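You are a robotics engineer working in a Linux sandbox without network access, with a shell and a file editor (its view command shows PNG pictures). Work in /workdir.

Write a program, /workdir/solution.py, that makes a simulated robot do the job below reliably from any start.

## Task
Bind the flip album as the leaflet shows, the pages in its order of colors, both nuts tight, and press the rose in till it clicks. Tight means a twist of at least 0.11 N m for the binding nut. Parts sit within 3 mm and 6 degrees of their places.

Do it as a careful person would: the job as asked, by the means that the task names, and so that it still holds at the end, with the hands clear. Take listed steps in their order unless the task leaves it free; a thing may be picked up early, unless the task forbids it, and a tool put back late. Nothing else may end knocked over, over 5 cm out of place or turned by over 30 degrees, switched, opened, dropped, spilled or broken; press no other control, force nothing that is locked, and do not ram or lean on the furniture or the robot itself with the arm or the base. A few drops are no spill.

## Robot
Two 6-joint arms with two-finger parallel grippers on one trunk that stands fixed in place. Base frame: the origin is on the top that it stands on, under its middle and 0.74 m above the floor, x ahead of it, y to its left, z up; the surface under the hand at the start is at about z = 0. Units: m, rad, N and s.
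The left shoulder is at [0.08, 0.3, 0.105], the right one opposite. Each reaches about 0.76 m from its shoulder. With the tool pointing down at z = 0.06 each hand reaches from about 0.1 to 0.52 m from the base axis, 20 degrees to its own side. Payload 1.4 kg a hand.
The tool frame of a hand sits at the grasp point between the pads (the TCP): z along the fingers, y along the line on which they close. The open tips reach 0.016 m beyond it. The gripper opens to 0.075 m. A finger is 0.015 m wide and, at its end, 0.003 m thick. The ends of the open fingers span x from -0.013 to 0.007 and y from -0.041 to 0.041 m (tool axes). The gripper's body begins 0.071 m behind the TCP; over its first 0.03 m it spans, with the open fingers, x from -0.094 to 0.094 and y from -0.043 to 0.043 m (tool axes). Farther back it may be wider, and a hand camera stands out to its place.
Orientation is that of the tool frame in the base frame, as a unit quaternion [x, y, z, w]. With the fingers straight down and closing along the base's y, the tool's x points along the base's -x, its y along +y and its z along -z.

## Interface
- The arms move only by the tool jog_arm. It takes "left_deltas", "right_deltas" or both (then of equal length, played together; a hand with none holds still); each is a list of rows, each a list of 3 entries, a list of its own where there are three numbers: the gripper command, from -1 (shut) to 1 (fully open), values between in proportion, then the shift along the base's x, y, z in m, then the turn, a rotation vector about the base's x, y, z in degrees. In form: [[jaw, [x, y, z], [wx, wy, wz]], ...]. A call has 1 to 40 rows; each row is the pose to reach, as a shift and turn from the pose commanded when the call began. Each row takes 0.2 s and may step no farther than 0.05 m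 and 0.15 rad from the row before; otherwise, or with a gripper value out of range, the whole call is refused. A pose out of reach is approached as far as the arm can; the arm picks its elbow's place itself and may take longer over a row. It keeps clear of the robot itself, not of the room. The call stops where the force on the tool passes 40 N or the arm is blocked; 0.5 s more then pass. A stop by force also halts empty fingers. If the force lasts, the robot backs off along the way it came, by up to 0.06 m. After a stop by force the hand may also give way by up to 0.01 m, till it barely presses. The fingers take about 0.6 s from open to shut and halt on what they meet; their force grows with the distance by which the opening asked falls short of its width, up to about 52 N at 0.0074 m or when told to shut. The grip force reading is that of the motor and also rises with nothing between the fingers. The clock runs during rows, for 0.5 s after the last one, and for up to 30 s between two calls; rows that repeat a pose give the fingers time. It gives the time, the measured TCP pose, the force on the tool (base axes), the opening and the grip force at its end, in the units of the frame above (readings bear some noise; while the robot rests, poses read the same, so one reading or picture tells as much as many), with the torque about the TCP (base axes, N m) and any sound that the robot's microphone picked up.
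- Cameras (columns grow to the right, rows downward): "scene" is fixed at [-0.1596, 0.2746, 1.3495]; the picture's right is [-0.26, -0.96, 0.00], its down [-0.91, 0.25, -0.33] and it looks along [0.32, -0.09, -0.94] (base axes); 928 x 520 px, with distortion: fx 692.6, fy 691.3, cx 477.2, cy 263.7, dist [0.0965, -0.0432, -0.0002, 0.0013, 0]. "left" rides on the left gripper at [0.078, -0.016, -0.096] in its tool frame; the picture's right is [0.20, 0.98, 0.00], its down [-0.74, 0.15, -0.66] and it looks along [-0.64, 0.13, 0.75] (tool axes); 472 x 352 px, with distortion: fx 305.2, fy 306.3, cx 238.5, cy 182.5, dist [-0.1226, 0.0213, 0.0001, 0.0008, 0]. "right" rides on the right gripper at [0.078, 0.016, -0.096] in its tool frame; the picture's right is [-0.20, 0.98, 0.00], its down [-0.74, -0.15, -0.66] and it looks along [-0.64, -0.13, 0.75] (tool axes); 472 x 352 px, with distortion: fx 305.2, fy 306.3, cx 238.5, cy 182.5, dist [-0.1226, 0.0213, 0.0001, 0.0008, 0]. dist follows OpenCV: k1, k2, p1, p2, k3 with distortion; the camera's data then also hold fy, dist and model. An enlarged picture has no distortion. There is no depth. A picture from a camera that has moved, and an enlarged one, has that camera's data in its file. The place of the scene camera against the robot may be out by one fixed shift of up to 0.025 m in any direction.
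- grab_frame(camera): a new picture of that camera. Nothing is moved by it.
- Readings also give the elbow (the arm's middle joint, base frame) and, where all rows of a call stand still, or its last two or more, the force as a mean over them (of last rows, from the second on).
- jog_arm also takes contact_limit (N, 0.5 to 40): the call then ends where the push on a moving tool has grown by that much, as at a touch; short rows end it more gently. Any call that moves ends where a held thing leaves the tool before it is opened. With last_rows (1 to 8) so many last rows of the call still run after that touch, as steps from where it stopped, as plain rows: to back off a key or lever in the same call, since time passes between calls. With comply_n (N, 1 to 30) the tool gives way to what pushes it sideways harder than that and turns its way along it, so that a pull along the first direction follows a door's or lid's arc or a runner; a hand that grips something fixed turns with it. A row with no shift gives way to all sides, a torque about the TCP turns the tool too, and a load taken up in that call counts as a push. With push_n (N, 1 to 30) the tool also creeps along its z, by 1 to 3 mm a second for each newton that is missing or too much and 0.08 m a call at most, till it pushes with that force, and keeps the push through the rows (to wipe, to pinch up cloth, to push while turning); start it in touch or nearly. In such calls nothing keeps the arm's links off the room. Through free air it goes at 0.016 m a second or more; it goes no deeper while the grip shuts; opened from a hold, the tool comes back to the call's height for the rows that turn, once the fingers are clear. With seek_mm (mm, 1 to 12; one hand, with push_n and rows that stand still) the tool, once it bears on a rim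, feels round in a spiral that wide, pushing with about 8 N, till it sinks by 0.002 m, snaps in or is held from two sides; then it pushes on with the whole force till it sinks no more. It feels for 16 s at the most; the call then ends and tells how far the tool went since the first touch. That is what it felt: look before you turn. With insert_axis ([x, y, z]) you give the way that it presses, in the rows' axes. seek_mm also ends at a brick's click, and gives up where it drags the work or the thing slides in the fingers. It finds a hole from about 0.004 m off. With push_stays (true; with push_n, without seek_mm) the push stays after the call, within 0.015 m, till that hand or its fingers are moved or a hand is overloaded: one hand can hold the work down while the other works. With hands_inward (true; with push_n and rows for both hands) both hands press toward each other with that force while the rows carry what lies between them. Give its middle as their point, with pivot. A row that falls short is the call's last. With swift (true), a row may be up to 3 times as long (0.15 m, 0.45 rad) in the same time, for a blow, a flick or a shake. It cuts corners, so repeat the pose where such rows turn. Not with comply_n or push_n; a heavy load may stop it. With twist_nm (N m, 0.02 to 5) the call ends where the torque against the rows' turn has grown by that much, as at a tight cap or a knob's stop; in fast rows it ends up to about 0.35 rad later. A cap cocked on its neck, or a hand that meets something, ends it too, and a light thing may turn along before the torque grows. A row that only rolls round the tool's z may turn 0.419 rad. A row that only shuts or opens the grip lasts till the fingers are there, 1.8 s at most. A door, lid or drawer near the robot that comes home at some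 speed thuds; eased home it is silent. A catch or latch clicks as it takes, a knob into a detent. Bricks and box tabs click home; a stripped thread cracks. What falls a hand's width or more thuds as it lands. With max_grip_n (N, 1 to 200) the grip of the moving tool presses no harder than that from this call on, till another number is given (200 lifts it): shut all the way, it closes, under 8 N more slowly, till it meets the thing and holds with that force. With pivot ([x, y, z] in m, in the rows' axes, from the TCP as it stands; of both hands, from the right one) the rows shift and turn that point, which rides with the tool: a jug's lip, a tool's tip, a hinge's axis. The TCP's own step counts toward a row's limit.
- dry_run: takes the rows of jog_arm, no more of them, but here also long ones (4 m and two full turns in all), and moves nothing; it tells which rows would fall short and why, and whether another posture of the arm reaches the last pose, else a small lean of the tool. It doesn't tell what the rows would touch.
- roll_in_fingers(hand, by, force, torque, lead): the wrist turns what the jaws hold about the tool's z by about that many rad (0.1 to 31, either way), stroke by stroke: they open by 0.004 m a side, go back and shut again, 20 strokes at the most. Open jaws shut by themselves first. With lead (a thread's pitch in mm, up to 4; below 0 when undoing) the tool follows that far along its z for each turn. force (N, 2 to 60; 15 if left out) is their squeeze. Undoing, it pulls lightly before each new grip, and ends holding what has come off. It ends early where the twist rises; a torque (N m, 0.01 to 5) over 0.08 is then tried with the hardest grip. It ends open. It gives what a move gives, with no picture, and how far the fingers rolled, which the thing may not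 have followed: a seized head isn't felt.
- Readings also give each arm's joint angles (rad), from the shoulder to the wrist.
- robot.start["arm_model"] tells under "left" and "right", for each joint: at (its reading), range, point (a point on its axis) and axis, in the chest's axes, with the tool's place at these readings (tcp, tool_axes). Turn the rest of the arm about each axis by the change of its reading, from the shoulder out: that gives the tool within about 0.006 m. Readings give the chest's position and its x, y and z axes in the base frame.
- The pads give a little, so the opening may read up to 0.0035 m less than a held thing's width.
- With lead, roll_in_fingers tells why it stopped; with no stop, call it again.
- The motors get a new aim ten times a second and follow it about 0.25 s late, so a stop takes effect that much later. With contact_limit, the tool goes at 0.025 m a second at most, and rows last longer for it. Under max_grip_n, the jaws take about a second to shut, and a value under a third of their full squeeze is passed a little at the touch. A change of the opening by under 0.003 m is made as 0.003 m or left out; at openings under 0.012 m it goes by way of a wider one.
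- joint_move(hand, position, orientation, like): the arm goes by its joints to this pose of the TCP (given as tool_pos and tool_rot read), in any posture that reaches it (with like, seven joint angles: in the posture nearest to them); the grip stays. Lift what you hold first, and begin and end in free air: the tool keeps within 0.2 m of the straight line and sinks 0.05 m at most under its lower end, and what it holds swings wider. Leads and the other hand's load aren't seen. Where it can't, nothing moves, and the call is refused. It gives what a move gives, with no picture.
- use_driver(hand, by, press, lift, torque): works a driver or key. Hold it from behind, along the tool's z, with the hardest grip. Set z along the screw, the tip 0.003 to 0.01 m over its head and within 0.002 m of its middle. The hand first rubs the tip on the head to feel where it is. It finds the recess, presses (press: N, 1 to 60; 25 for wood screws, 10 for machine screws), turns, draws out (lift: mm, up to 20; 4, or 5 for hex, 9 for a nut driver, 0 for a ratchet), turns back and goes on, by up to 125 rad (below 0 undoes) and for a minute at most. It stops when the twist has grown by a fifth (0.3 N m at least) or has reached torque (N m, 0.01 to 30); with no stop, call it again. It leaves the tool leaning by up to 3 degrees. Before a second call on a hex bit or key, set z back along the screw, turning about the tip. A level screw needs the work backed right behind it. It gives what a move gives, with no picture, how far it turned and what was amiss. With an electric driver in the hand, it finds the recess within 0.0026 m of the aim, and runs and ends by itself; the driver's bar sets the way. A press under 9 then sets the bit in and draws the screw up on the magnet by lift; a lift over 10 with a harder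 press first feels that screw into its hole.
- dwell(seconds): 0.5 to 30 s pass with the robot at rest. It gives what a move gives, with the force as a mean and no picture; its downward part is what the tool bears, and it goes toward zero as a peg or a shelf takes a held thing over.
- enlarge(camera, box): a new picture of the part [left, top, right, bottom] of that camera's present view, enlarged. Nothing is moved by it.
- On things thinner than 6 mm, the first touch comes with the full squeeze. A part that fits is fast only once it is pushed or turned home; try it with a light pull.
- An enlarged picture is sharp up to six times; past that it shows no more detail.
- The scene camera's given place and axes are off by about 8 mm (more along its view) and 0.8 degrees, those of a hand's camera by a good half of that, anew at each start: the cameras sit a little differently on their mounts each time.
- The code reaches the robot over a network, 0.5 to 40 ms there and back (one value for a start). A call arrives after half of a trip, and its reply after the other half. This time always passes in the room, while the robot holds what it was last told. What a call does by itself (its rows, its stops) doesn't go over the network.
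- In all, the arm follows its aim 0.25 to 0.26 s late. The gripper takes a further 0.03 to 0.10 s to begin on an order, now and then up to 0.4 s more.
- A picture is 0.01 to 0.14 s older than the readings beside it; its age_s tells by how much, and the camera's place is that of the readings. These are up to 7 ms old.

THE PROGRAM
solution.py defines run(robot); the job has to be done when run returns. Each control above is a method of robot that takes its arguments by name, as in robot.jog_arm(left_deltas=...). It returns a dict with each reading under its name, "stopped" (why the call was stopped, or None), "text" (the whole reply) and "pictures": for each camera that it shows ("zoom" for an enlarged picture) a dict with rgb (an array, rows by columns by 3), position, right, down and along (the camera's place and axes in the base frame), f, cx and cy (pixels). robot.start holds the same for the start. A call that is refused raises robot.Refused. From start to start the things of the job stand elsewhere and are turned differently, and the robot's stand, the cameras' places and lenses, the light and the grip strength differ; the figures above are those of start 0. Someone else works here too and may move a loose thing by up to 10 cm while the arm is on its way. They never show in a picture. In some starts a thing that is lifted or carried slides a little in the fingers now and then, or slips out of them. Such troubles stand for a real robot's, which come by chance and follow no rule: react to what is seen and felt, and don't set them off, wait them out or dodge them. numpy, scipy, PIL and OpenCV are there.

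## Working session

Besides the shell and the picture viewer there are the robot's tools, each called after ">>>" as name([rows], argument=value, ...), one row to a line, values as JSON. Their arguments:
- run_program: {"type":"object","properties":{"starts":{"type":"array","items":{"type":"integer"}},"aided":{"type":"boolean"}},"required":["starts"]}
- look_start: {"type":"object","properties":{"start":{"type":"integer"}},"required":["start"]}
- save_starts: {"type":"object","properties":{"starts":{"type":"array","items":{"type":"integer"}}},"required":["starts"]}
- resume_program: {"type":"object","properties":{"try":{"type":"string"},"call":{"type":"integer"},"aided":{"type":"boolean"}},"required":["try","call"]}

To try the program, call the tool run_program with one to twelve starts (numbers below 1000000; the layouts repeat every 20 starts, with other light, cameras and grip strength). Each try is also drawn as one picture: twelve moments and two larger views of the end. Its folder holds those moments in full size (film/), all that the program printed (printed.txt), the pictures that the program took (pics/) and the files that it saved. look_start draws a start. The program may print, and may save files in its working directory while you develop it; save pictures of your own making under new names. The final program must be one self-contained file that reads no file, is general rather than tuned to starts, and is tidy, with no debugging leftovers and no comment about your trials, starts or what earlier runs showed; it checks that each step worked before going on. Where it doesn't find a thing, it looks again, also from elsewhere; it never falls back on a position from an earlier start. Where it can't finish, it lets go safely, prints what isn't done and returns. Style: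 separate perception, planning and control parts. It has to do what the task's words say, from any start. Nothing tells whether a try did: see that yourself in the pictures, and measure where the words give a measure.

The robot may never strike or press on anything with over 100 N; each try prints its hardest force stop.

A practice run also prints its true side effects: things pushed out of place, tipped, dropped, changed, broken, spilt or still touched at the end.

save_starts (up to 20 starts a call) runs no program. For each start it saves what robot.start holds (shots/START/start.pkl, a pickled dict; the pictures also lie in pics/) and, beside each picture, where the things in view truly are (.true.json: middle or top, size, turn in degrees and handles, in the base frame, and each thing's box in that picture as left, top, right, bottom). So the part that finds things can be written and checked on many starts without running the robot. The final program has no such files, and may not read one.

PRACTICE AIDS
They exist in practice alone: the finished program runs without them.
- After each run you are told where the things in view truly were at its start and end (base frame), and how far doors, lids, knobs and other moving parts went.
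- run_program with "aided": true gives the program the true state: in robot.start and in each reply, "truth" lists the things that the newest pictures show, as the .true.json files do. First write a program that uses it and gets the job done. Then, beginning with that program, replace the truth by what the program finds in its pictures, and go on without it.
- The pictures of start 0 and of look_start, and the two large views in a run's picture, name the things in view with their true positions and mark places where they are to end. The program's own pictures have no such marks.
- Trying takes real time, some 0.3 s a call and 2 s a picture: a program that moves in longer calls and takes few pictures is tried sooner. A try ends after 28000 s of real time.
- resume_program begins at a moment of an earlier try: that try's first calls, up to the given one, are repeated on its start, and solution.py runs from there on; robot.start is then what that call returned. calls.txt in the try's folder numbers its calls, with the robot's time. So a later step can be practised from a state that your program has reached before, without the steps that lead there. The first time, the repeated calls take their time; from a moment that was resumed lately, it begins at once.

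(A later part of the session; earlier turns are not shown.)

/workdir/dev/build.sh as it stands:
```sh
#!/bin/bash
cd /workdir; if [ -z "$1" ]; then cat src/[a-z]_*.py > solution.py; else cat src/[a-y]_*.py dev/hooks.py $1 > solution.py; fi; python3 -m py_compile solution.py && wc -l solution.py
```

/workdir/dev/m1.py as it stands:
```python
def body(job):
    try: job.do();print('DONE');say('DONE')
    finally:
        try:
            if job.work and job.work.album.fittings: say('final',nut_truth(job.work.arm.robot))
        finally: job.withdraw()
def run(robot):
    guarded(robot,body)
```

```bash
cd /workdir && cat src/g_control.py src/j_place.py src/l_fit.py src/k_stack.py
```

```text
# ----------------------------------------------------------------------------------------------- control

class Arm:
    """Moves one arm by its calibrated model, makes up for the friction of its joints and takes its pictures."""

    LAG = np.array([5, 9, 12, 7, 8, 7]) * 1e-3
    GIVE = 0.9 * MM

    def __init__(self, robot, side):
        self.robot, self.side = robot, side
        self.chain, self.sounds = CalibratedChain(robot.start, side), []
        self.note(robot.start)
        self.given_mount = inverse(self.reading) @ View(robot.start["pictures"][side]).reported
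        self.mount = self.given_mount
        self.aim, self.goal, self.sense, self.doubt = self.reading, self.joints, np.zeros(6), 0.9
        self.jaw, self.held, self.parked = FULL_OPENING, None, True
        self.views = weakref.WeakSet()

    def note(self, reply):
        self.reply = reply
        self.reading = pose(Rotation.from_quat(reply[self.side + "_tool_rot"]).as_matrix(), reply[self.side + "_tool_pos"])
        coarse = np.array(reply[self.side + "_joint angles"])[Chain.USED]
        self.joints = 0.3 * coarse + 0.7 * self.chain.plain.nearest(self.reading, coarse, spare=-0.2)[0]
        self.opening = reply[self.side + "_opening"]
        self.sounds += [str(reply["heard"])] if reply.get("heard") else []
        self.force, self.torque = (np.array(reply[self.side + name]) for name in ("_wrist_force", "_wrist_torque"))

    @property
    def hand(self):
        return self.chain.hand(self.joints)

    def look(self):
        return self.adopt(View(self.robot.grab_frame(camera=self.side)["pictures"][self.side]))

    def look_closely(self, view, target, size):
        """An enlarged picture of what lies round a point that the present view shows."""
        whole = np.array([view.width, view.height])
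        half = whole / 2 * np.clip(size * view.focal[1] / view.height / apply(inverse(view.camera), target)[2], 1 / 6, 0.7)
        low = np.clip(view.project(target) - half, 0, whole - 2 * half)
        box = [int(value) for value in (*low, *(low + 2 * half))]
        return self.adopt(View(self.robot.enlarge(camera=self.side, box=box)["pictures"]["zoom"]))

    def adopt(self, view):
        view.joints, view.opening = self.joints, self.opening
        self.views.add(view)
        self.update(view)
        return view

    def update(self, view):
        view.camera = self.chain.hand(view.joints) @ self.mount
        view.hide_fingers(self.mount)

    def commands(self, path, pace=1):
        """Poses that lead each joint by its lag, close enough together to be rows."""
        poses = [self.aim]
        for joints in path:
            step = joints - self.goal
            self.sense = np.where(np.abs(step) > 0.0012, np.sign(step), self.sense)
            self.goal = joints
            last, target = poses[-1], self.chain.plain.hand(joints + self.LAG * self.sense)
            gap = pose_vector(inverse(last) @ target)
            count = int(max(length(gap[:3]) / 0.048, length(gap[3:]) / 0.145) / pace) + 1
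            poses += [between(last, target, (index + 1) / count) for index in range(count)]
        return poses[1:]

    def row(self, aim):
        return [2 * self.jaw / FULL_OPENING - 1, (aim[:3, 3] - self.aim[:3, 3]).tolist(),
                (turn_vector(aim[:3, :3] @ self.aim[:3, :3].T) / DEG).tolist()]

    def jog(self, rows, aim, **options):
        """Tells whether the rows, which end at the aim, ran without a stop."""
        self.note(self.robot.jog_arm(**{self.side + "_deltas": rows}, **options))
        self.aim, self.parked = aim, False
        arrived = not self.reply["stopped"] and "out of reach" not in self.reply["text"]
        if not arrived:
            self.lose_aim()
        return arrived

    def follow(self, path, free=True, **options):
        """Runs through joint angles; tells whether it got to the end without a stop."""
        pace = 2 if options.get("swift") else 1
        poses = self.commands(path[::-pace][::-1] or [self.goal], pace)
        for first in range(0, len(poses), 40):
            part = poses[first:first + 40]
            if not self.jog([self.row(aim) for aim in part], part[-1], **options):
                return False
        if free:
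            self.aim = between(self.aim, self.chain.plain.hand(self.joints + self.LAG * self.sense), self.doubt)
            self.doubt = max(0.3, 0.6 * self.doubt)
        return True

    def lose_aim(self):
        """The robot has set a new aim by itself; the next free moves will show where."""
        self.aim, self.goal, self.sense, self.doubt = self.reading, self.joints, np.zeros(6), 0.9

    def rebase(self):
        """Makes the next move start from where the hand is, not from where it was sent."""
        self.goal = self.joints
        self.aim = self.chain.plain.hand(self.joints + self.LAG * self.sense)

    def try_out(self, path):
        rows = [self.row(self.chain.plain.hand(joints)) for joints in path[::-1][::len(path) // 40 + 1][::-1]]
        try:
            return self.robot.dry_run(**{self.side + "_deltas": rows})["text"]
        except self.robot.Refused:
            return ""

    def travel(self, joints, points, obstacles, height=SAFE_HEIGHT, **options):
        """Takes the best way that the robot's own body leaves free; tells whether it arrived."""
        for path in routes(self.chain, self.goal, joints, points, obstacles, height):
            if "would meet" not in self.try_out(path):
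                return self.follow(path + [joints] * (4 if options else 1), **options)
        return False

    def holds(self, width):
        return abs(self.opening - width + 1.2 * MM) < 3 * MM

    def slide(self, hand, step=10 * MM, lever=0.1, **options):
        return self.follow(straight_line(self.chain, self.goal, hand, step, lever), **options)

    def ease_to(self, hand, run_up=9 * MM, stages=3):
        """Comes to a pose from above in stages, each joint moving one way only, and corrects the aim after each."""
        joints = self.chain.nearest(hand, self.goal, spare=0.015)[0]
        way = joints - self.chain.nearest(raised(hand, run_up), joints, spare=0.015)[0]
        way = np.where(np.abs(way) > 0.003, np.sign(way), 1) * np.maximum(np.abs(way), 0.009)
        path = straight_line(self.chain, self.goal, self.chain.hand(joints - 1.4 * way), 15 * MM)
        for left in np.linspace(1, 0, stages + 1):
            self.doubt = max(self.doubt, 0.6)
            if not self.follow(path + [joints - left * way] * 2):
                return False
            path = []
        return True

    def settle(self, hand, tolerance=1.0 * MM, **approach):
        """Tells whether the hand came to a pose closely enough; its height counts half."""
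        for _ in range(3):
            if not self.ease_to(hand, **approach):
                return False
            if gap_between(raised(self.hand, (hand[2, 3] - self.hand[2, 3]) / 2), hand) < tolerance:
                return True
        return gap_between(self.hand, hand) < 3 * tolerance

    def lower(self, distance, overtravel=3 * MM, step=3 * MM, **options):
        """Goes on straight down from where the hand is; it may come to rest on something."""
        self.rebase()
        goal = raised(self.hand, -distance)
        extra = 0.0
        while self.slide(raised(goal, -extra), step, free=False, **options):
            missing = self.hand[2, 3] - goal[2, 3]
            if missing < 0.4 * MM or extra >= overtravel:
                return True
            extra = min(extra + missing + 0.3 * MM, overtravel)
        return False

    def roll(self, axis, angle, sink=0.0, **options):
        """Turns clockwise about the vertical through a point of the hand, then stands still for a steady reading."""
        self.rebase()
        path = roll_about(self.chain, self.joints, axis, angle, sink)
        return self.follow(path + path[-1:] * 2, free=False, **options)

    def press(self, force, seconds, **options):
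        """Pushes along the fingers. The robot moves its aim for that, and leaves it there."""
        return self.jog([self.row(self.aim)] * round(seconds / 0.2), self.aim, push_n=force, **options)

    def stop_pressing(self):
        """Takes the aim back along the force on the hand till that is gone."""
        for _ in range(4):
            if length(self.force) > 2.5:
                aim = shifted(self.aim, self.force * self.GIVE)
                self.jog([self.row(aim)] * 2, aim)
        self.lose_aim()

    def set_jaw(self, opening, force=None):
        """Moves the fingers, with the joints' lead taken back so that the hand stays where it is."""
        self.goal, self.sense = self.joints, np.zeros(6)
        aim = self.commands([self.goal])[-1]
        rows = [self.row(aim)]
        self.jaw = float(np.clip(opening, 0, FULL_OPENING))
        self.jog(rows + [self.row(aim)] * 3, aim, **({} if force is None else {"max_grip_n": force}))


# ----------------------------------------------------------------------------------------------- the job

POSTS_PRIOR = pose_information(1.5 * MM, 1.5 * MM, 0.4 * MM, 0.1 * DEG, 0.1 * DEG, 0.4 * DEG)


class Workplace:
    """Keeps the album at its site on the mat, where the left arm works on it."""

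    def __init__(self, lookout):
        self.lookout, self.world, self.arm = lookout, lookout.world, lookout.arms[0]
        self.album = self.world.named("back")[0]
        self.site = album_site(self.world, self.arm.chain)
        self.handler = Handler(lookout, self.site[:3, 3])

    def is_in_the_way(self, thing):
        boards = Obstacles([box for other in self.world.things if isinstance(other, Flat) for box in other.boxes()])
        return (boards.clearance(apply(thing.place, thing.model.points)) < 1.5 * MM
                or Obstacles(Album(self.site).boxes()).clearance(thing.position[None]) < 28 * MM)

    def clear_the_way(self):
        """Takes small parts off the boards and off the album's site."""
        for thing in self.world.things:
            for _ in range(3):
                if isinstance(thing, Round) and self.is_in_the_way(thing):
                    self.handler.rearrange(thing)
                    self.lookout.locate(thing)

    def view_album(self):
        """A picture from just above the album, along its spine."""
        arm, album = self.arm, self.album
        hand = levelled(album.place) @ pose(hand_rotation(0), (-28 * MM, 0, album.height + 32 * MM))
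        joints = arm.chain.solve(hand)
        self.lookout.make_room_for(arm)
        if arm.hand[2, 3] < hand[2, 3] - 2 * MM:
            arm.slide(raised(arm.hand, hand[2, 3] - arm.hand[2, 3]), lever=0.03)
        arm.jaw = FULL_OPENING
        if joints is not None and arm.travel(joints, hand_points(FULL_OPENING), self.world.obstacles(album), height=0.07):
            return arm.look()
        return self.lookout.look_at(arm, album.position) or arm.look()

    def find_album(self):
        for _ in range(4):
            view = self.view_album()
            if self.lookout.sight(self.arm, self.album, view):
                return view
            if not self.lookout.spot(self.arm, self.album, view):
                self.lookout.locate(self.album)
        raise Unfinished("cannot make out how the album lies")

    def is_at_site(self):
        offset = pose_vector(inverse(self.site) @ self.album.place)
        return (length(offset[:2]) < 30 * MM and abs(offset[2]) < 3.5 * MM
                and length(offset[3:5]) < 4 * DEG and abs(offset[5]) < 20 * DEG)

    def set_up(self):
        """Brings the album to its site unless it lies there."""
        def suits(grip):
            return self.handler.reaches(self.arm, self.site @ grip.hand, grip.opening, self.album)

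        def is_done():
            self.find_album()
            return self.is_at_site()

        if not self.is_at_site():
            self.handler.bring(self.album, suits, lambda grip: self.handler.put(self.arm, self.album, self.site, grip), is_done)

    def check_posts(self, thing):
        """Measures a held thing, and corrects the album's place from what shows of it beside that."""
        view = self.handler.check_held(self.arm, thing)
        hidden = view.hidden.copy()
        view.hide(apply(inverse(self.arm.mount) @ self.arm.held, thing.model.points), 4, hidden)
        fit = self.album.fit(view, inverse(view.camera) @ self.album.place, (5, 3, 2), hidden, information=POSTS_PRIOR)
        say("posts", fit.share, fit.count, pose_vector(inverse(self.album.place) @ fit.world))
        if fit.count < 9 or fit.share < 0.28:
            raise Setback
        self.album.place = fit.world

    def was_delivered(self, thing):
        """Whether a thing was let go over the album. If not, the album is looked for and set up anew."""
        if length((thing.position - self.album.position)[:2]) < 70 * MM:
            return True
        self.find_album()
        self.set_up()
        return False

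    def view_with(self, expected):
        """Looks at the album as it should be now, and gives the picture."""
        view = self.view_album()
        if self.lookout.sight(self.arm, expected, view) or self.lookout.spot(self.arm, expected, view):
            self.album.place = expected.place
        return view

    def touch(self, point):
        """Sets the tips of the shut fingers on a point of the album."""
        arm = self.arm
        hand = self.album.place @ tips_at(hand_rotation(0), *point)
        above = raised(hand, max(self.album.height - point[2], 0) + 8 * MM)
        arm.set_jaw(0)
        arm.slide(raised(above, 15 * MM), step=15 * MM)
        arm.settle(above, 1.0 * MM, stages=1)
        arm.lower(arm.hand[2, 3] - hand[2, 3], overtravel=3 * MM, step=4 * MM)


class Step:
    """A part of the job, done at the workplace."""

    def __init__(self, work):
        self.work, self.world, self.arm, self.album, self.handler = work, work.world, work.arm, work.album, work.handler


class Fitting(Step):
    """Brings a round part to its seat on top of the album. foot is where its lowest point is to be."""

    def seat_for(self, thing, grip, foot):
        """How a part held with a grip is to stand in the album's frame, or None where the arm cannot do that."""
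        if grip.pitch > 38 * DEG:
            return None
        bearing = self.arm.chain.bearing(apply(self.album.place, foot)) - yaw_of(self.album.place)
        for swing in sorted(range(-105, 106, 15), key=lambda swing: abs(swing + 60)):
            seat = flat_pose(*(foot - EZ * thing.model.foot), bearing + swing * DEG + np.pi - yaw_of(grip.hand))
            if self.handler.reaches(self.arm, raised(self.album.place @ seat @ grip.hand, 2 * MM), thing.model.width + 6 * MM,
                                    thing, lift=25 * MM, room=1 * MM):
                return seat
        return None

    def hover(self, thing, seat, height):
        """Measures a held part and the album, then holds the part that high above a seat."""
        self.handler.carry(self.arm, thing, raised(self.album.place @ seat, height + 18 * MM), SAFE_HEIGHT)
        self.work.check_posts(thing)
        foot = pose(None, EZ * thing.model.foot)
        goal, held = self.album.place @ seat @ foot, self.arm.held @ foot
        hand = pose(goal[:3, :3] @ held[:3, :3].T) if tilt_of(self.arm.hand @ held) > 4 * DEG else pose(self.arm.hand[:3, :3])
        self.arm.settle(shifted(hand, goal[:3, 3] + EZ * height - apply(hand, held[:3, 3])), 0.6 * MM, stages=1)
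        say("   hover", self.foot_offset(thing, seat) * 1e3)

    def foot_offset(self, thing, seat):
        foot = EZ * thing.model.foot
        return apply(inverse(self.album.place) @ self.arm.hand @ self.arm.held, foot) - apply(seat, foot)

    def release(self, thing, seat):
        thing.place = self.album.place @ seat
        self.handler.let_go(self.arm, thing.model.width + 7 * MM)

    def is_seated(self, thing, foot):
        """Looks at the album; tells whether the part stands upright at its seat."""
        if not self.work.was_delivered(thing):
            return False
        seat = pose(None, foot - EZ * thing.model.foot)
        view = self.work.view_with(self.album.with_fitting(thing.model, seat))
        thing.place = goal = self.album.place @ seat
        if not self.work.lookout.sight(self.arm, thing, view):
            self.work.lookout.locate(thing)
        say("seated", thing.name, (thing.position - goal[:3, 3]) * 1e3, tilt_of(thing.place) / DEG)
        return length((thing.position - goal[:3, 3])[:2]) < 7 * MM and tilt_of(thing.place) < 15 * DEG

    def bring(self, thing, foot, deliver):
        self.work.set_up()
        self.handler.bring(thing, lambda grip: self.seat_for(thing, grip, foot) is not None,
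                           lambda grip: deliver(thing, self.seat_for(thing, grip, foot)), lambda: self.is_seated(thing, foot))

    def book(self, thing, foot):
        """From now on the part counts as one with the album."""
        self.album.fittings.append((thing.model, pose(None, foot - EZ * thing.model.foot)))
        self.world.things.remove(thing)


class Stacking(Step):
    """Threads the boards onto the album's posts."""

    def seat_for(self, thing, grip):
        """How a board held with a grip is to lie in the album's frame, or None where the arm cannot do that."""
        album, seat = self.album, self.album.seat(thing.model, 0)
        for way in [seat, seat @ flat_pose(0, 0, 0, np.pi)] if thing.name == "spacer" else [seat]:
            hand = raised(album.place @ way, album.top) @ grip.hand
            if self.handler.reaches(self.arm, hand, grip.opening, album, thing, lift=POST_TOP + 14 * MM - album.top):
                return way
        return None

    def thread(self, thing, grip):
        """Brings a held board onto the posts and lets it go just above its place."""
        arm, album, board, seat = self.arm, self.album, thing.model, self.seat_for(thing, grip)

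        def over(z, y=0.0):
            return album.place @ shifted(seat, (0, y, z))

        def hole_heights():
            return apply(inverse(over(POST_TOP)) @ arm.hand @ arm.held, board.holes())[:, 2]

        def offs():
            return (apply(inverse(over(POST_TOP)) @ arm.hand @ arm.held, board.holes()) - board.holes()).ravel() * 1e3

        self.handler.carry(arm, thing, over(POST_TOP + 12 * MM, -45 * MM), SAFE_HEIGHT)
        for _ in range(5):
            self.work.check_posts(thing)
            arm.settle(over(POST_TOP + 4 * MM) @ inverse(arm.held), 0.7 * MM, stages=1)
            say("   hover", offs())
            arm.lower(hole_heights().max() + 7 * MM, overtravel=0)
            self.handler.check_held(arm, thing, strictly=False)
            say("   in", offs())
            if hole_heights().max() < -3.8 * MM:
                break
            say("MISSED", thing.name)
            arm.slide(raised(arm.hand, 20 * MM), step=5 * MM)
            arm.slide(over(POST_TOP + 12 * MM, -45 * MM) @ inverse(arm.held))
        else:
            raise Setback
        floor = album.position[2] + album.top + (4.5 if board.name == "spacer" else 0.5) * MM
        arm.lower(lowest(arm.hand, hand_points(board.width)) - floor, overtravel=0, step=4 * MM)
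        say("   down", offs() + np.tile([0, 0, POST_TOP - album.top], 2) * 1e3)
        arm.set_jaw(board.width + 10 * MM)
        thing.place, arm.held = over(album.top), None

    def is_stacked(self, thing):
        """Looks at the album; tells whether the board lies flat on it with the posts through its holes."""
        if not self.work.was_delivered(thing):
            return False
        for _ in range(3):
            stacked = self.album.with_layer(thing.model)
            view = self.work.view_with(stacked)
            seat = self.album.place @ stacked.layers[-1][1]
            fit = thing.fit_near(view, seat)
            offsets = apply(inverse(seat) @ fit.world, thing.model.holes()) - thing.model.holes()
            say("layer", thing.name, fit.share, fit.count, offsets.ravel() * 1e3, tilt_of(fit.world) / DEG)
            if fit.share < 0.6 or np.abs(offsets[:, :2]).max() > 3 * MM:
                break
            if np.abs(offsets[:, 2]).max() < 2.5 * MM:
                return True
            say("PRESS", thing.name)
            self.work.touch((-8 * MM, HOLE_Y, stacked.top))
        thing.lost = True
        return False

    def stack(self, name):
        thing = max(self.world.named(name), key=lambda thing: thing.position[1])
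        self.work.set_up()
        self.handler.bring(thing, lambda grip: self.seat_for(thing, grip) is not None,
                           lambda grip: self.thread(thing, grip), lambda: self.is_stacked(thing))
        self.album.layers = self.album.with_layer(thing.model).layers
        self.world.things.remove(thing)
```

```bash
cd /workdir && cat src/h_look.py src/i_handle.py
```

```text
# ------------------------------------------------------------------------------------------------ looking

# Where each arm looks first, and where it looks for what is still missing: radius, bearing and roll in degrees.
SURVEY = {"left": [(0.40, -15, 0), (0.50, -42, 0), (0.40, -58, 0), (0.34, -55, -70), (0.25, -48, 0), (0.17, -45, 0),
                   (0.25, -10, 0), (0.30, 5, 70), (0.40, 25, 0), (0.18, 50, 0), (0.38, 55, 0)],
          "right": [(0.44, -2, 0), (0.42, 18, 0), (0.45, 42, 0), (0.36, 58, 50), (0.36, 48, -60), (0.24, 45, 0),
                    (0.20, 100, 0), (0.22, 5, 0)]}
OUTSKIRTS = {"left": [(0.11, 40, 0), (0.11, -30, 0), (0.20, -95, 0), (0.28, 30, -60), (0.22, 95, 0), (0.38, 85, 0),
                      (0.52, 55, 0), (0.52, 30, 0), (0.52, 5, 0)],
             "right": [(0.11, 0, 0), (0.11, 65, 0), (0.28, 75, 0), (0.33, 25, 60), (0.33, -8, 0), (0.54, 0, 0), (0.54, 18, 0)]}
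CLOSE_UP = 75 * MM


class Unfinished(Exception):
    """A step failed for good."""


class Lookout:
    """Finds things with the hands' cameras and keeps the world model and the calibration up to date."""

    def __init__(self, arms, world):
        self.arms, self.world = arms, world
        self.calibration = Calibration(arms)

    def park(self, arm):
        if not arm.parked:
            arm.jaw = FULL_OPENING
            arm.parked = arm.travel(arm.chain.rest, hand_points(FULL_OPENING), self.world.obstacles())

    def make_room_for(self, arm):
        for other in self.arms:
            if other is not arm:
                self.park(other)

    def may_stand_at(self, arm, joints):
        """Whether a hand stays clear of the other arm's parking place and of the body. Near that, the robot is asked."""
        hand = arm.chain.hand(joints)
        if (apply(hand, hand_points(FULL_OPENING))[:, 1] * np.sign(arm.chain.points[0, 1])).min() < -0.195:
            return False
        if arm.chain.radius(hand[:3, 3]) > 0.21 and length(hand[:2, 3]) > 0.19:
            return True
        self.make_room_for(arm)
        return "no clear posture" not in arm.try_out([joints])

    def look_at(self, arm, target, distance=0.27, roll=0.0):
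        """A picture of a point, or None where the arm cannot see it."""
        obstacles = self.world.obstacles()
        for joints in itertools.islice(viewpoints(arm.chain, arm.mount, target, distance, roll, obstacles), 25):
            self.make_room_for(arm)
            arm.jaw = FULL_OPENING
            if self.may_stand_at(arm, joints) and arm.travel(joints, hand_points(FULL_OPENING), obstacles):
                return arm.look()
        return None

    def look_with_either(self, target, roll=0.0):
        for arm in sorted(self.arms, key=lambda arm: arm.chain.radius(target) + 0.15 * arm.parked):
            view = self.look_at(arm, target, 0.25 + max(target[2] - 0.03, 0), roll)
            if view is not None:
                return arm, view
        return None, None

    def sweep(self, arm, targets):
        for radius, bearing, roll in targets[arm.side]:
            view = self.look_at(arm, arm.chain.around(radius, bearing * DEG, 0.01), roll=roll * DEG)
            if view is not None:
                yield view

    def views_for(self, hints):
        """Takes pictures of likely places, then of the first one's surroundings, then of the whole table."""
        targets = [(hint, 0) for hint in hints]
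        if hints:
            targets += [(hints[0], 60), (hints[0], -60)] + [(hints[0] + np.r_[0.09 * out, 0], 0) for out in ring(6)]
        for target, roll in targets:
            arm, view = self.look_with_either(target, roll * DEG)
            if view is not None:
                yield arm, view
        for targets in (OUTSKIRTS, SURVEY):
            for arm in sorted(self.arms, key=lambda arm: arm.chain.radius(hints[0]) if hints else 0):
                for view in self.sweep(arm, targets):
                    yield arm, view

    def sight(self, arm, thing, view):
        """Updates a thing's place from a picture; tells whether that shows it about where it was."""
        if isinstance(thing, Round):
            return self.sight_closely(arm, thing, view, thing.position, [thing.place])
        fit = thing.fit_near(view, thing.place)
        say("sight", thing.name, fit.share, fit.count, pose_vector(inverse(thing.place) @ fit.world), fit.world[2, 3] * 1e3, tilt_of(fit.world) / DEG)
        if not thing.is_clear(fit):
            return False
        thing.place = fit.world
        for level in (MAT_TOP, REST_TOP):
            if abs(thing.position[2] - level) < 2 * MM and tilt_of(thing.place) < 1.3 * DEG:
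                mark = self.calibration.add(arm, fit, level)
                self.calibration.solve((4,))
                thing.place = mark.place
        return True

    def sight_closely(self, arm, thing, view, point, known=()):
        if not view.shows(view.project(point)):
            return False
        fit = fit_turned(arm.look_closely(view, point, CLOSE_UP), thing.model, point, known)
        say("close", thing.name, fit.share, fit.count, fit.agreement, fit.world[:3, 3], tilt_of(fit.world) / DEG, lowest(fit.world, thing.model.points) * 1e3)
        if not thing.is_clear(fit) or self.world.is_taken(thing, fit.world[:3, 3]):
            return False
        thing.place = thing.resting(fit, (0, MAT_TOP, REST_TOP + 4 * MM))
        return True

    def candidates(self, thing, views):
        """Likely places of a round part in these pictures, the likeliest first."""
        fixtures, points = Obstacles([box for box in self.world.fixed if box[2][2] > 0.1]), []
        for score, point in sorted((entry for view in views for entry in turned_candidates(view, thing.model)), key=lambda entry: -entry[0]):
            if (score > 1.0 and fixtures.clearance(point[None]) > 5 * MM and not self.world.is_taken(thing, point)
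                    and all(length((point - other)[:2]) > 20 * MM for other in points)):
                points.append(point)
        return points

    def spot(self, arm, thing, view):
        """Looks for a thing anywhere in a picture."""
        if isinstance(thing, Round):
            return any(self.sight_closely(arm, thing, view, point) for point in self.candidates(thing, [view])[:2])
        places = [fit.world for fit in thing.find(view) if not self.world.is_taken(thing, fit.world[:3, 3])]
        if places:
            thing.place = min(places, key=lambda place: length(place[:3, 3] - thing.position))
            say("spotted", thing.name, thing.position, turn_vector(thing.place[:3, :3]) / DEG)
        return bool(places)

    def locate(self, thing, hints=None):
        hints = [np.array([*thing.position[:2], 0.015])] if hints is None else hints
        if not any(self.spot(arm, thing, view) for arm, view in self.views_for(hints)):
            raise Unfinished(f"cannot find the {thing.name}")
        thing.lost = False

    def calibrate(self):
        """Looks over the table with both arms and calibrates them by the boards; gives the pictures and the boards."""
        views = {}
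        for arm in self.arms:
            views[arm] = list(self.sweep(arm, SURVEY))
            arm.mount = inverse(locate_mount(views[arm], arm.given_mount).seen)
            for view in views[arm]:
                arm.update(view)
                for fit in find_boards(view, PAGE_ORDER + ("front",), slack=3):
                    if fit.extent > 0.55:
                        self.calibration.add(arm, fit, REST_TOP, reach=0.1)
        self.calibration.solve((300, 100, 30, 10, 5))
        self.calibration.clear()
        fits = [(arm, fit) for arm in views for view in views[arm] for fit in find_boards(view, BOARDS)]
        for arm, fit in fits:
            if fit.model.name != "back":
                self.calibration.add(arm, fit, REST_TOP, reach=15 * MM)
        self.calibration.solve((10, 4, 4))
        return [view for arm in views for view in views[arm]], [fit for _, fit in fits]

    def survey(self):
        """Finds all parts of the album."""
        views, fits = self.calibrate()
        for name in ["back"] + LAYERS:
            thing = Album(np.eye(4)) if name == "back" else Flat(BOARDS[name], np.eye(4))
            own = [fit for fit in fits if fit.model.name == name and not self.world.is_taken(thing, fit.world[:3, 3])]
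            if own:
                thing.place = min(own, key=lambda fit: fit.spread).world
            else:
                self.locate(thing, [twin.position for twin in self.world.named(name)])
            self.world.things.append(thing)
            if abs(thing.position[2] - REST_TOP) < 4 * MM:
                self.world.fixed += rest_boxes(thing.model, levelled(thing.place, REST_TOP))
        self.world.fixed.append(leaflet_box(sorted(self.world.named("spacer"), key=lambda thing: thing.position[1])[2].place))
        for part in (NUT, NUT, ROSE):
            thing = Round(part, np.eye(4))
            self.locate(thing, self.candidates(thing, views)[:3])
            self.world.things.append(thing)


# ----------------------------------------------------------------------------------------------- handling

HELD_PRIOR = pose_information(4 * MM, 0.7 * MM, 3 * MM, 2 * DEG, 8 * DEG, 1.5 * DEG)
JUST_GRIPPED_PRIOR = pose_information(3 * MM, 0.7 * MM, 0.6 * MM, 2 * DEG, 4 * DEG, 1.5 * DEG)
CARRY_HEIGHT = 55 * MM


class Setback(Exception):
    """A part has slipped, or what it was meant for is not as expected."""


class Handler:
    """Picks things up, carries them and puts them down."""

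    def __init__(self, lookout, keep_off):
        self.lookout, self.world, self.keep_off = lookout, lookout.world, keep_off
        self.left = lookout.arms[0]

    def reaches(self, arm, hand, opening, *left_out, **limits):
        joints = can_work_at(arm.chain, hand, opening, self.world.obstacles(*left_out), **limits)
        return joints is not None and self.lookout.may_stand_at(arm, joints)

    def choose_grip(self, arm, thing, suits, view=None, skip=0):
        """The cheapest grip that the arm can take and that suits what comes next, or None."""
        if arm.chain.radius(thing.position) > 0.66:
            return None
        grips, lift = (board_grips(thing), 15 * MM) if isinstance(thing, Flat) else (turned_grips(thing, arm.chain, view), 30 * MM)
        good = (grip for grip in sorted(grips, key=lambda grip: grip.cost)
                if self.reaches(arm, thing.place @ grip.hand, grip.opening, thing, lift=lift, room=grip.room) and suits(grip))
        first = list(itertools.islice(good, skip + 1))
        return first[-1] if first else None

    def approach(self, arm, thing, grip):
        """Goes above a thing and looks at it; gives the picture if it lies as thought, else finds it anew."""
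        hand, before = thing.place @ grip.hand, thing.place
        above = arm.chain.nearest(backed_off(hand, 70 * MM if isinstance(thing, Album) else 45 * MM), arm.chain.solve(hand), lever=0.02)[0]
        self.lookout.make_room_for(arm)
        arm.jaw = max(grip.opening, 50 * MM) if isinstance(thing, Round) else grip.opening
        if not arm.travel(above, hand_points(arm.jaw), self.world.obstacles()):
            return None
        view = arm.look()
        if not (self.lookout.sight(arm, thing, view) or self.lookout.spot(arm, thing, view)):
            self.lookout.locate(thing)
            return None
        turned = length(before[:3, 2] - thing.place[:3, 2]) / 3 if isinstance(thing, Round) else gap_between(before, thing.place) * 12
        return view if length(before[:3, 3] - thing.position) < 8 * MM and turned < 0.1 else None

    def pick(self, arm, thing, suits):
        """Takes a thing with a grip that suits what comes next and lifts it a little; None where there is none."""
        for attempt in range(7):
            grip = self.choose_grip(arm, thing, suits, skip=attempt // 2)
            if grip is None:
                return None
            view = self.approach(arm, thing, grip)
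            grip = view and self.choose_grip(arm, thing, suits, view, skip=attempt // 2)
            if not grip:
                continue
            hand, arm.jaw = thing.place @ grip.hand, grip.opening
            if length(turn_vector(hand[:3, :3] @ arm.hand[:3, :3].T)) > 12 * DEG and not self.approach(arm, thing, grip):
                continue
            if self.grasp(arm, thing, grip, shifted(hand, thing.position - (hand @ inverse(grip.hand))[:3, 3])):
                return grip
            self.let_go(arm, grip.opening)
        raise Unfinished(f"could not pick up the {thing.name}")

    def grasp(self, arm, thing, grip, hand):
        arm.jaw = grip.opening
        if not arm.settle(raised(hand, 20 * MM if isinstance(thing, Round) else 12 * MM), 1.5 * MM, stages=1):
            return False
        arm.lower(arm.hand[2, 3] - hand[2, 3], overtravel=1.5 * MM)
        arm.set_jaw(0, grip.force)
        say("grip", thing.name, grip.cost, arm.opening, arm.reply[arm.side + "_grip_force"], pose_vector(inverse(hand) @ arm.hand))
        self.lookout.calibration.disturb()
        arm.held = inverse(arm.hand) @ thing.place
        arm.held[1, 3] = inverse(grip.hand)[1, 3]
        if isinstance(thing, Round):
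            axis = unit(arm.held[:3, 2] * (1, 0, 1))
            arm.held[:3, :3] = np.c_[np.cross(EY, axis), EY, axis]
        prior = JUST_GRIPPED_PRIOR if isinstance(thing, Round) else HELD_PRIOR
        if not (arm.holds(thing.model.width) and self.measure_held(arm, thing, arm.look(), prior)):
            return False
        arm.slide(raised(hand, 15 * MM), step=5 * MM)
        return True

    def let_go(self, arm, opening, rise=25 * MM):
        arm.set_jaw(opening)
        arm.held = None
        arm.slide(raised(arm.hand, rise / 2), step=6 * MM, lever=0.03)
        arm.slide(backed_off(arm.hand, rise / 2), lever=0.03)

    def carry(self, arm, thing, place, height=CARRY_HEIGHT):
        joints = arm.chain.solve(place @ inverse(arm.held))
        points = np.vstack([hand_points(thing.model.width), apply(arm.held, thing.model.points)])
        if not (arm.holds(thing.model.width) and joints is not None and arm.travel(joints, points, self.world.obstacles(thing), height)):
            raise Setback

    def measure_held(self, arm, thing, view, prior=HELD_PRIOR):
        """Updates how a thing sits in the fingers; tells whether the picture shows it there."""
        if isinstance(thing, Round):
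            view = arm.look_closely(view, (arm.hand @ arm.held)[:3, 3], CLOSE_UP)
        fits = []
        for reaches in ((5, 3, 2), (16, 12, 8, 5, 3, 2)):
            fits.append(thing.fit(view, inverse(arm.mount) @ arm.held, reaches, information=prior))
            say("held", fits[-1].share, fits[-1].count, pose_vector(inverse(arm.held) @ arm.mount @ fits[-1].seen))
            if fits[-1].share > 0.7:
                break
        fit = max(fits, key=lambda fit: fit.share)
        if fit.share < 0.5 or fit.count < 18:
            return False
        held = arm.mount @ fit.seen
        if isinstance(thing, Round):
            # The outline of a small part tells little about its distance, which is therefore left to the prior.
            sight, axes = held[:3, 3] - arm.mount[:3, 3], arm.held[:3, :3]
            weights = axes @ (prior.diagonal()[:3] * (1, 0, 1) * (sight @ axes))
            held = shifted(held, -sight * ((held - arm.held)[:3, 3] @ weights) / (sight @ weights))
            say("   moved", pose_vector(inverse(arm.held) @ held))
        arm.held = held
        return True

    def check_held(self, arm, thing, strictly=True):
        """Gives a picture of a held thing, and measures that. Strictly, the picture has to show it."""
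        view = arm.look()
        if not (arm.holds(thing.model.width) and (self.measure_held(arm, thing, view) or not strictly)):
            raise Setback
        return view

    def put(self, arm, thing, place, grip):
        """Sets a held thing down. Where the floor is higher than thought, the arm's give takes that up."""
        self.carry(arm, thing, raised(place, 20 * MM), height=45 * MM)
        self.measure_held(arm, thing, arm.look())
        arm.ease_to(raised(place, 10 * MM) @ inverse(arm.held), stages=1)
        floor = lowest(place, thing.model.points)
        arm.lower(min(lowest(arm.hand @ arm.held, thing.model.points) - floor,
                      lowest(arm.hand, hand_points(grip.opening)) - min(floor, MAT_TOP) + 1 * MM), overtravel=1 * MM)
        thing.place = place
        self.let_go(arm, grip.opening)

    def attempt(self, arm, thing, suits, deliver):
        """Picks a thing up and delivers it; tells whether there was a grip for that.

        After a setback the thing goes back where it came from, or is looked for if it has left the hand.
        """
        grip = self.pick(arm, thing, suits)
        if grip is None:
            return False
        origin = thing.place
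        for step in (lambda: deliver(grip), lambda: self.put(arm, thing, origin, grip)):
            try:
                step()
                return True
            except Setback:
                say("SETBACK", thing.name, arm.opening, (arm.hand @ arm.held)[:3, 3])
                arm.set_jaw(0)
                if not arm.holds(thing.model.width):
                    break
                arm.slide(raised(arm.hand, max(CARRY_HEIGHT + 15 * MM - lowest(arm.hand @ arm.held, thing.model.points), 0)), 5 * MM)
        thing.place, thing.lost = arm.hand @ arm.held, True
        self.let_go(arm, grip.opening, 10 * MM)
        return True

    def free_spot(self, arm, thing):
        """A place on the table that this arm and the left one reach and that is seen to be bare."""
        spots = spots_for(thing, arm.chain, self.left.chain, self.world.obstacles(thing), self.keep_off)
        low, high = thing.model.bounds[:, :2] + np.array([[-12], [12]]) * MM
        footprint = np.array([(x, y, 3 * MM) for x in np.arange(low[0], high[0], 5 * MM) for y in np.arange(low[1], high[1], 5 * MM)])
        for _ in range(5):
            view = self.lookout.look_at(arm, spots[0][:3, 3]) if spots else None
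            for spot in spots if view else []:
                if view.is_bare(apply(spot, footprint)):
                    return spot
            spots = [spot for spot in spots if length(spot[:3, 3] - spots[0][:3, 3]) > 50 * MM]
        raise Unfinished(f"no room to set the {thing.name} down")

    def rearrange(self, thing):
        """Moves a thing to where the left arm gets at it well, and turns it as far upright as one move can."""
        options = [(self.choose_grip(arm, thing, lambda grip: True), arm) for arm in self.lookout.arms]
        for _, arm in sorted((option for option in options if option[0]), key=lambda option: option[0].cost):
            spot = self.free_spot(arm, thing)

            def way(grip):
                return next((place for place in ways_to_set_down(thing, grip, spot)
                             if self.reaches(arm, place @ grip.hand, grip.opening, thing, lift=25 * MM, room=5 * MM)), None)

            def deliver(grip):
                place = way(grip)
                say("rearrange", thing.name, arm.side, place[:3, 3], grip.pitch / DEG, tilt_of(place) / DEG)
                self.put(arm, thing, place, grip)
                thing.lost = True

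            if self.attempt(arm, thing, lambda grip: way(grip) is not None, deliver):
                return
        raise Unfinished(f"no way to take hold of the {thing.name}")

    def bring(self, thing, suits, deliver, is_done):
        """Has the left arm deliver a thing, as often as it takes till it is seen to be in its place."""
        for _ in range(10):
            if thing.lost:
                self.lookout.locate(thing)
            if not self.attempt(self.left, thing, suits, deliver):
                self.rearrange(thing)
            elif is_done():
                return
        raise Unfinished(f"the {thing.name} does not get to its place")
```

```bash
cd /workdir && dev/build.sh dev/m1.py && python3 dev/lint.py 2>&1 | tail -10; cat dev/lg.sh; cat src/b_robot.py | head -150
```

```text
2468 solution.py
unknown attrs ['ModuleType', 'Pickler', 'Unpickler', 'WeakSet', 'as_matrix', 'as_rotvec', 'dry_run', 'enlarge', 'flush', 'format_exc', 'from_matrix', 'from_quat', 'grab_frame', 'islice', 'jog_arm', 'lru_cache', 'modules', 'product', 'write']
unused ['resumed', 'run', 'persistent_id', 'persistent_load', 'PICS']
#!/bin/bash
# lg.sh RUN [from] [to] [width] : log without dry runs
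grep -v ' dry \|^ ' /workdir/runs/$1*/log.txt | awk -v a=${2:-0} -v b=${3:-999999} '{c=substr($1,2)+0; if(c>=a&&c<=b)print}' | cut -c1-${4:-170}
# ------------------------------------------------------------------------------------------- robot model

FULL_OPENING = 75 * MM
TIP = 16 * MM
TIP_HALF_WIDTH = 6.5 * MM
POINTING_DOWN = np.diag([-1.0, 1, -1])
# The outline of the finger on the +y side in the tool's frame, with y counted from its pad.
FINGER_OUTLINE = np.array([(8, 22.1, -50), (7.6, 6.8, -12.1), (6.7, 2.5, 16), (6.7, 0, 16), (-6.4, -0.3, 16),
                           (-53.9, 2.2, -38)]) * MM
# Cross sections of a finger: z, x from, x to, y from, y to.
FINGER_SECTIONS = np.array([(16, -6.5, 6.7, 0, 2.6), (-12, -31, 7.6, 0, 7), (-53, -60, 8, 2, 25),
                            (-72, -60, 8, 2, 25)]) * MM
PALM = np.array([(x, y, z) for x in (-60, 8) for y in (-75, 75) for z in (-80, -67)]) * MM


def on_finger(points, side, opening):
    return (points + EY * opening / 2) * (1, side, 1)


def section_corners(sections):
    return np.array([(x, y, z) for z, x0, x1, y0, y1 in sections for x in (x0, x1) for y in (y0, y1)])


@functools.lru_cache(maxsize=64)
def hand_points(opening):
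    """Points on the fingers, the gripper's body and the camera, in the tool's frame."""
    heights = np.array([16, 12, 7, 0, -8, -18, -30, -42, -56]) * MM
    sections = np.stack([np.interp(-heights, -FINGER_SECTIONS[:, 0], column) for column in FINGER_SECTIONS.T], 1)
    finger = np.array([(x, y, z) for z, x0, x1, y0, y1 in sections
                       for x in np.linspace(x0, x1, 2 + int((x1 - x0) / 0.012)) for y in (y0, y1)])
    body = np.array([(x, y, z) for x in (-85, -55, -25, 10) for y in (-50, 0, 50) for z in (-71, -130)]) * MM
    camera = np.array([(x, y, z) for x in (55, 100) for y in (-38, 0, 38) for z in (-80, -125)]) * MM
    return np.vstack([on_finger(finger, -1, opening), on_finger(finger, 1, opening), body, camera])


def hand_rotation(heading, tilt=0.0):
    """Fingers down, camera looking toward the heading; with a tilt the fingers point that way, too."""
    return turn(EZ * heading) @ turn(-EY * tilt) @ POINTING_DOWN


class Chain:
    """An arm's kinematics as its readings have it."""

    USED = [0, 1, 3, 4, 5, 6]
    SAG_RESERVE = np.array([0, 0, 0, 0.045, 0, 0])
    LINK_MASSES = np.array([1.4, 1.0, 0.4, 0.4, 0.7])

    def __init__(self, start, side):
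        model, chest = start["arm_model"][side], np.array(start["chest position"])
        self.rest = np.array(model["at"])[self.USED]
        self.low, self.high = np.array(model["range"])[self.USED].T
        self.high = self.high - self.SAG_RESERVE
        self.points = np.array(model["point"])[self.USED] + chest
        self.axes = unit(np.array(model["axis"])[self.USED])
        self.tool = pose(nearest_rotation(np.array(model["tool_axes"]).T), np.array(model["tcp"]) + chest)
        self.screws = np.zeros((6, 4, 4))
        for screw, axis, point in zip(self.screws, self.axes, self.points):
            screw[:3, :3], screw[:3, 3] = skew(axis), np.cross(point, axis)

    def frames(self, joints):
        """The tool's pose, and a point on each joint's axis with its direction."""
        angles = (joints - self.rest)[:, None, None]
        links = np.eye(4) + np.sin(angles) * self.screws + (1 - np.cos(angles)) * (self.screws @ self.screws)
        for index in range(1, 6):
            links[index] = links[index - 1] @ links[index]
        points = np.einsum("jab,jb->ja", links[:, :3, :3], self.points) + links[:, :3, 3]
        return links[5] @ self.tool, points, np.einsum("jab,jb->ja", links[:, :3, :3], self.axes)

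    def hand(self, joints):
        return self.frames(joints)[0]

    def weight_torques(self, joints):
        tool, p, axes = self.frames(joints)
        centres = np.array([(p[1] + p[2]) / 2, (p[2] + p[3]) / 2, p[3], p[4], (p[5] + tool[:3, 3]) / 2])
        carried = (np.arange(5) >= np.arange(6)[:, None] - 1) * self.LINK_MASSES
        levers = carried @ centres - carried.sum(1)[:, None] * p
        return 9.8 * (levers[:, 0] * axes[:, 1] - levers[:, 1] * axes[:, 0])

    def margin(self, joints):
        return float(np.minimum(joints - self.low, self.high - joints).min())

    def nearest(self, goal, joints, lever=0.1, spare=0.03):
        """The joint angles that bring the hand nearest to a goal, and by how much it misses.

        The lever turns errors of rotation into lengths; a short one lets the hand lean to get there.
        """
        weights, low, high = np.repeat([1.0, lever], 3), self.low + spare, self.high - spare
        joints = np.clip(joints, low, high)
        for _ in range(40):
            hand, points, axes = self.frames(joints)
            error = weights * np.r_[goal[:3, 3] - hand[:3, 3], turn_vector(goal[:3, :3] @ hand[:3, :3].T)]
            slopes = np.c_[np.cross(axes, hand[:3, 3] - points), axes].T * weights[:, None]
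            damping = np.eye(6) * (1e-9 + 0.002 * length(error) * lever)
            step = np.linalg.solve(slopes.T @ slopes + damping, slopes.T @ error)
            slopes[:, ((joints <= low) & (step < 0)) | ((joints >= high) & (step > 0))] = 0
            step = np.linalg.solve(slopes.T @ slopes + damping, slopes.T @ error)
            if np.abs(step).max() < 2e-5:
                break
            joints = np.clip(joints + step * min(1.0, 0.4 / np.abs(step).max()), low, high)
        return joints, length(error)

    def solve(self, goal, spare=0.03):
        """The joint angles for a pose of the hand, or None."""
        seed = np.array([-self.bearing(goal[:3, 3]), 0.2, 1.8, 1.0, np.pi / 2, 0.0])
        seed[5] = wrap(yaw_of(goal) - yaw_of(self.hand(seed)))
        joints, miss = self.nearest(goal, seed, spare=spare)
        return joints if miss < 0.3 * MM else None

    def bearing(self, point):
        return np.arctan2(point[1] - self.points[0, 1], point[0] - self.points[0, 0])

    def radius(self, point):
        return length(point[:2] - self.points[0, :2])

    def around(self, radius, bearing, z=0.0):
        return np.array([*(self.points[0, :2] + radius * np.array([np.cos(bearing), np.sin(bearing)])), z])


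class CalibratedChain(Chain):
    """The arm as it truly stands: base, joint zeros, sag under its own weight and hand are all a little off."""

    USUAL = np.r_[np.zeros(12), np.repeat([0.04, 1.15], 3) * DEG, 0, 0, 1.5 * MM, np.zeros(3)]
    SPREAD = np.r_[np.repeat([5 * MM, 0.7 * DEG], 3), np.repeat([1.2, 2.5], 3) * DEG,
                   np.repeat([0.03, 0.3], 3) * DEG, np.repeat([1.2 * MM, 0.4 * DEG], 3)]

    def __init__(self, start, side):
        super().__init__(start, side)
        self.plain = Chain(start, side)
        self.adopt(self.USUAL)

    def adopt(self, errors):
        self.errors = errors
        self.base, self.flange = pose_from(errors[:6]), pose_from(errors[18:])

    def frames(self, joints):
        sag = self.errors[12:18] * self.plain.weight_torques(joints)
        tool, points, axes = self.plain.frames(joints + self.errors[6:12] + sag)
        return self.base @ tool @ self.flange, apply(self.base, points), axes @ self.base[:3, :3].T

    def sensitivity(self, joints):
        """The hand's pose, and its small motion in the world for a change of each of the errors."""
        hand, points, axes = self.frames(joints)
        screws = np.c_[np.cross(points, axes), axes].T
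        return hand, np.hstack([np.eye(6), screws, screws * self.plain.weight_torques(joints), adjoint(hand)])
```

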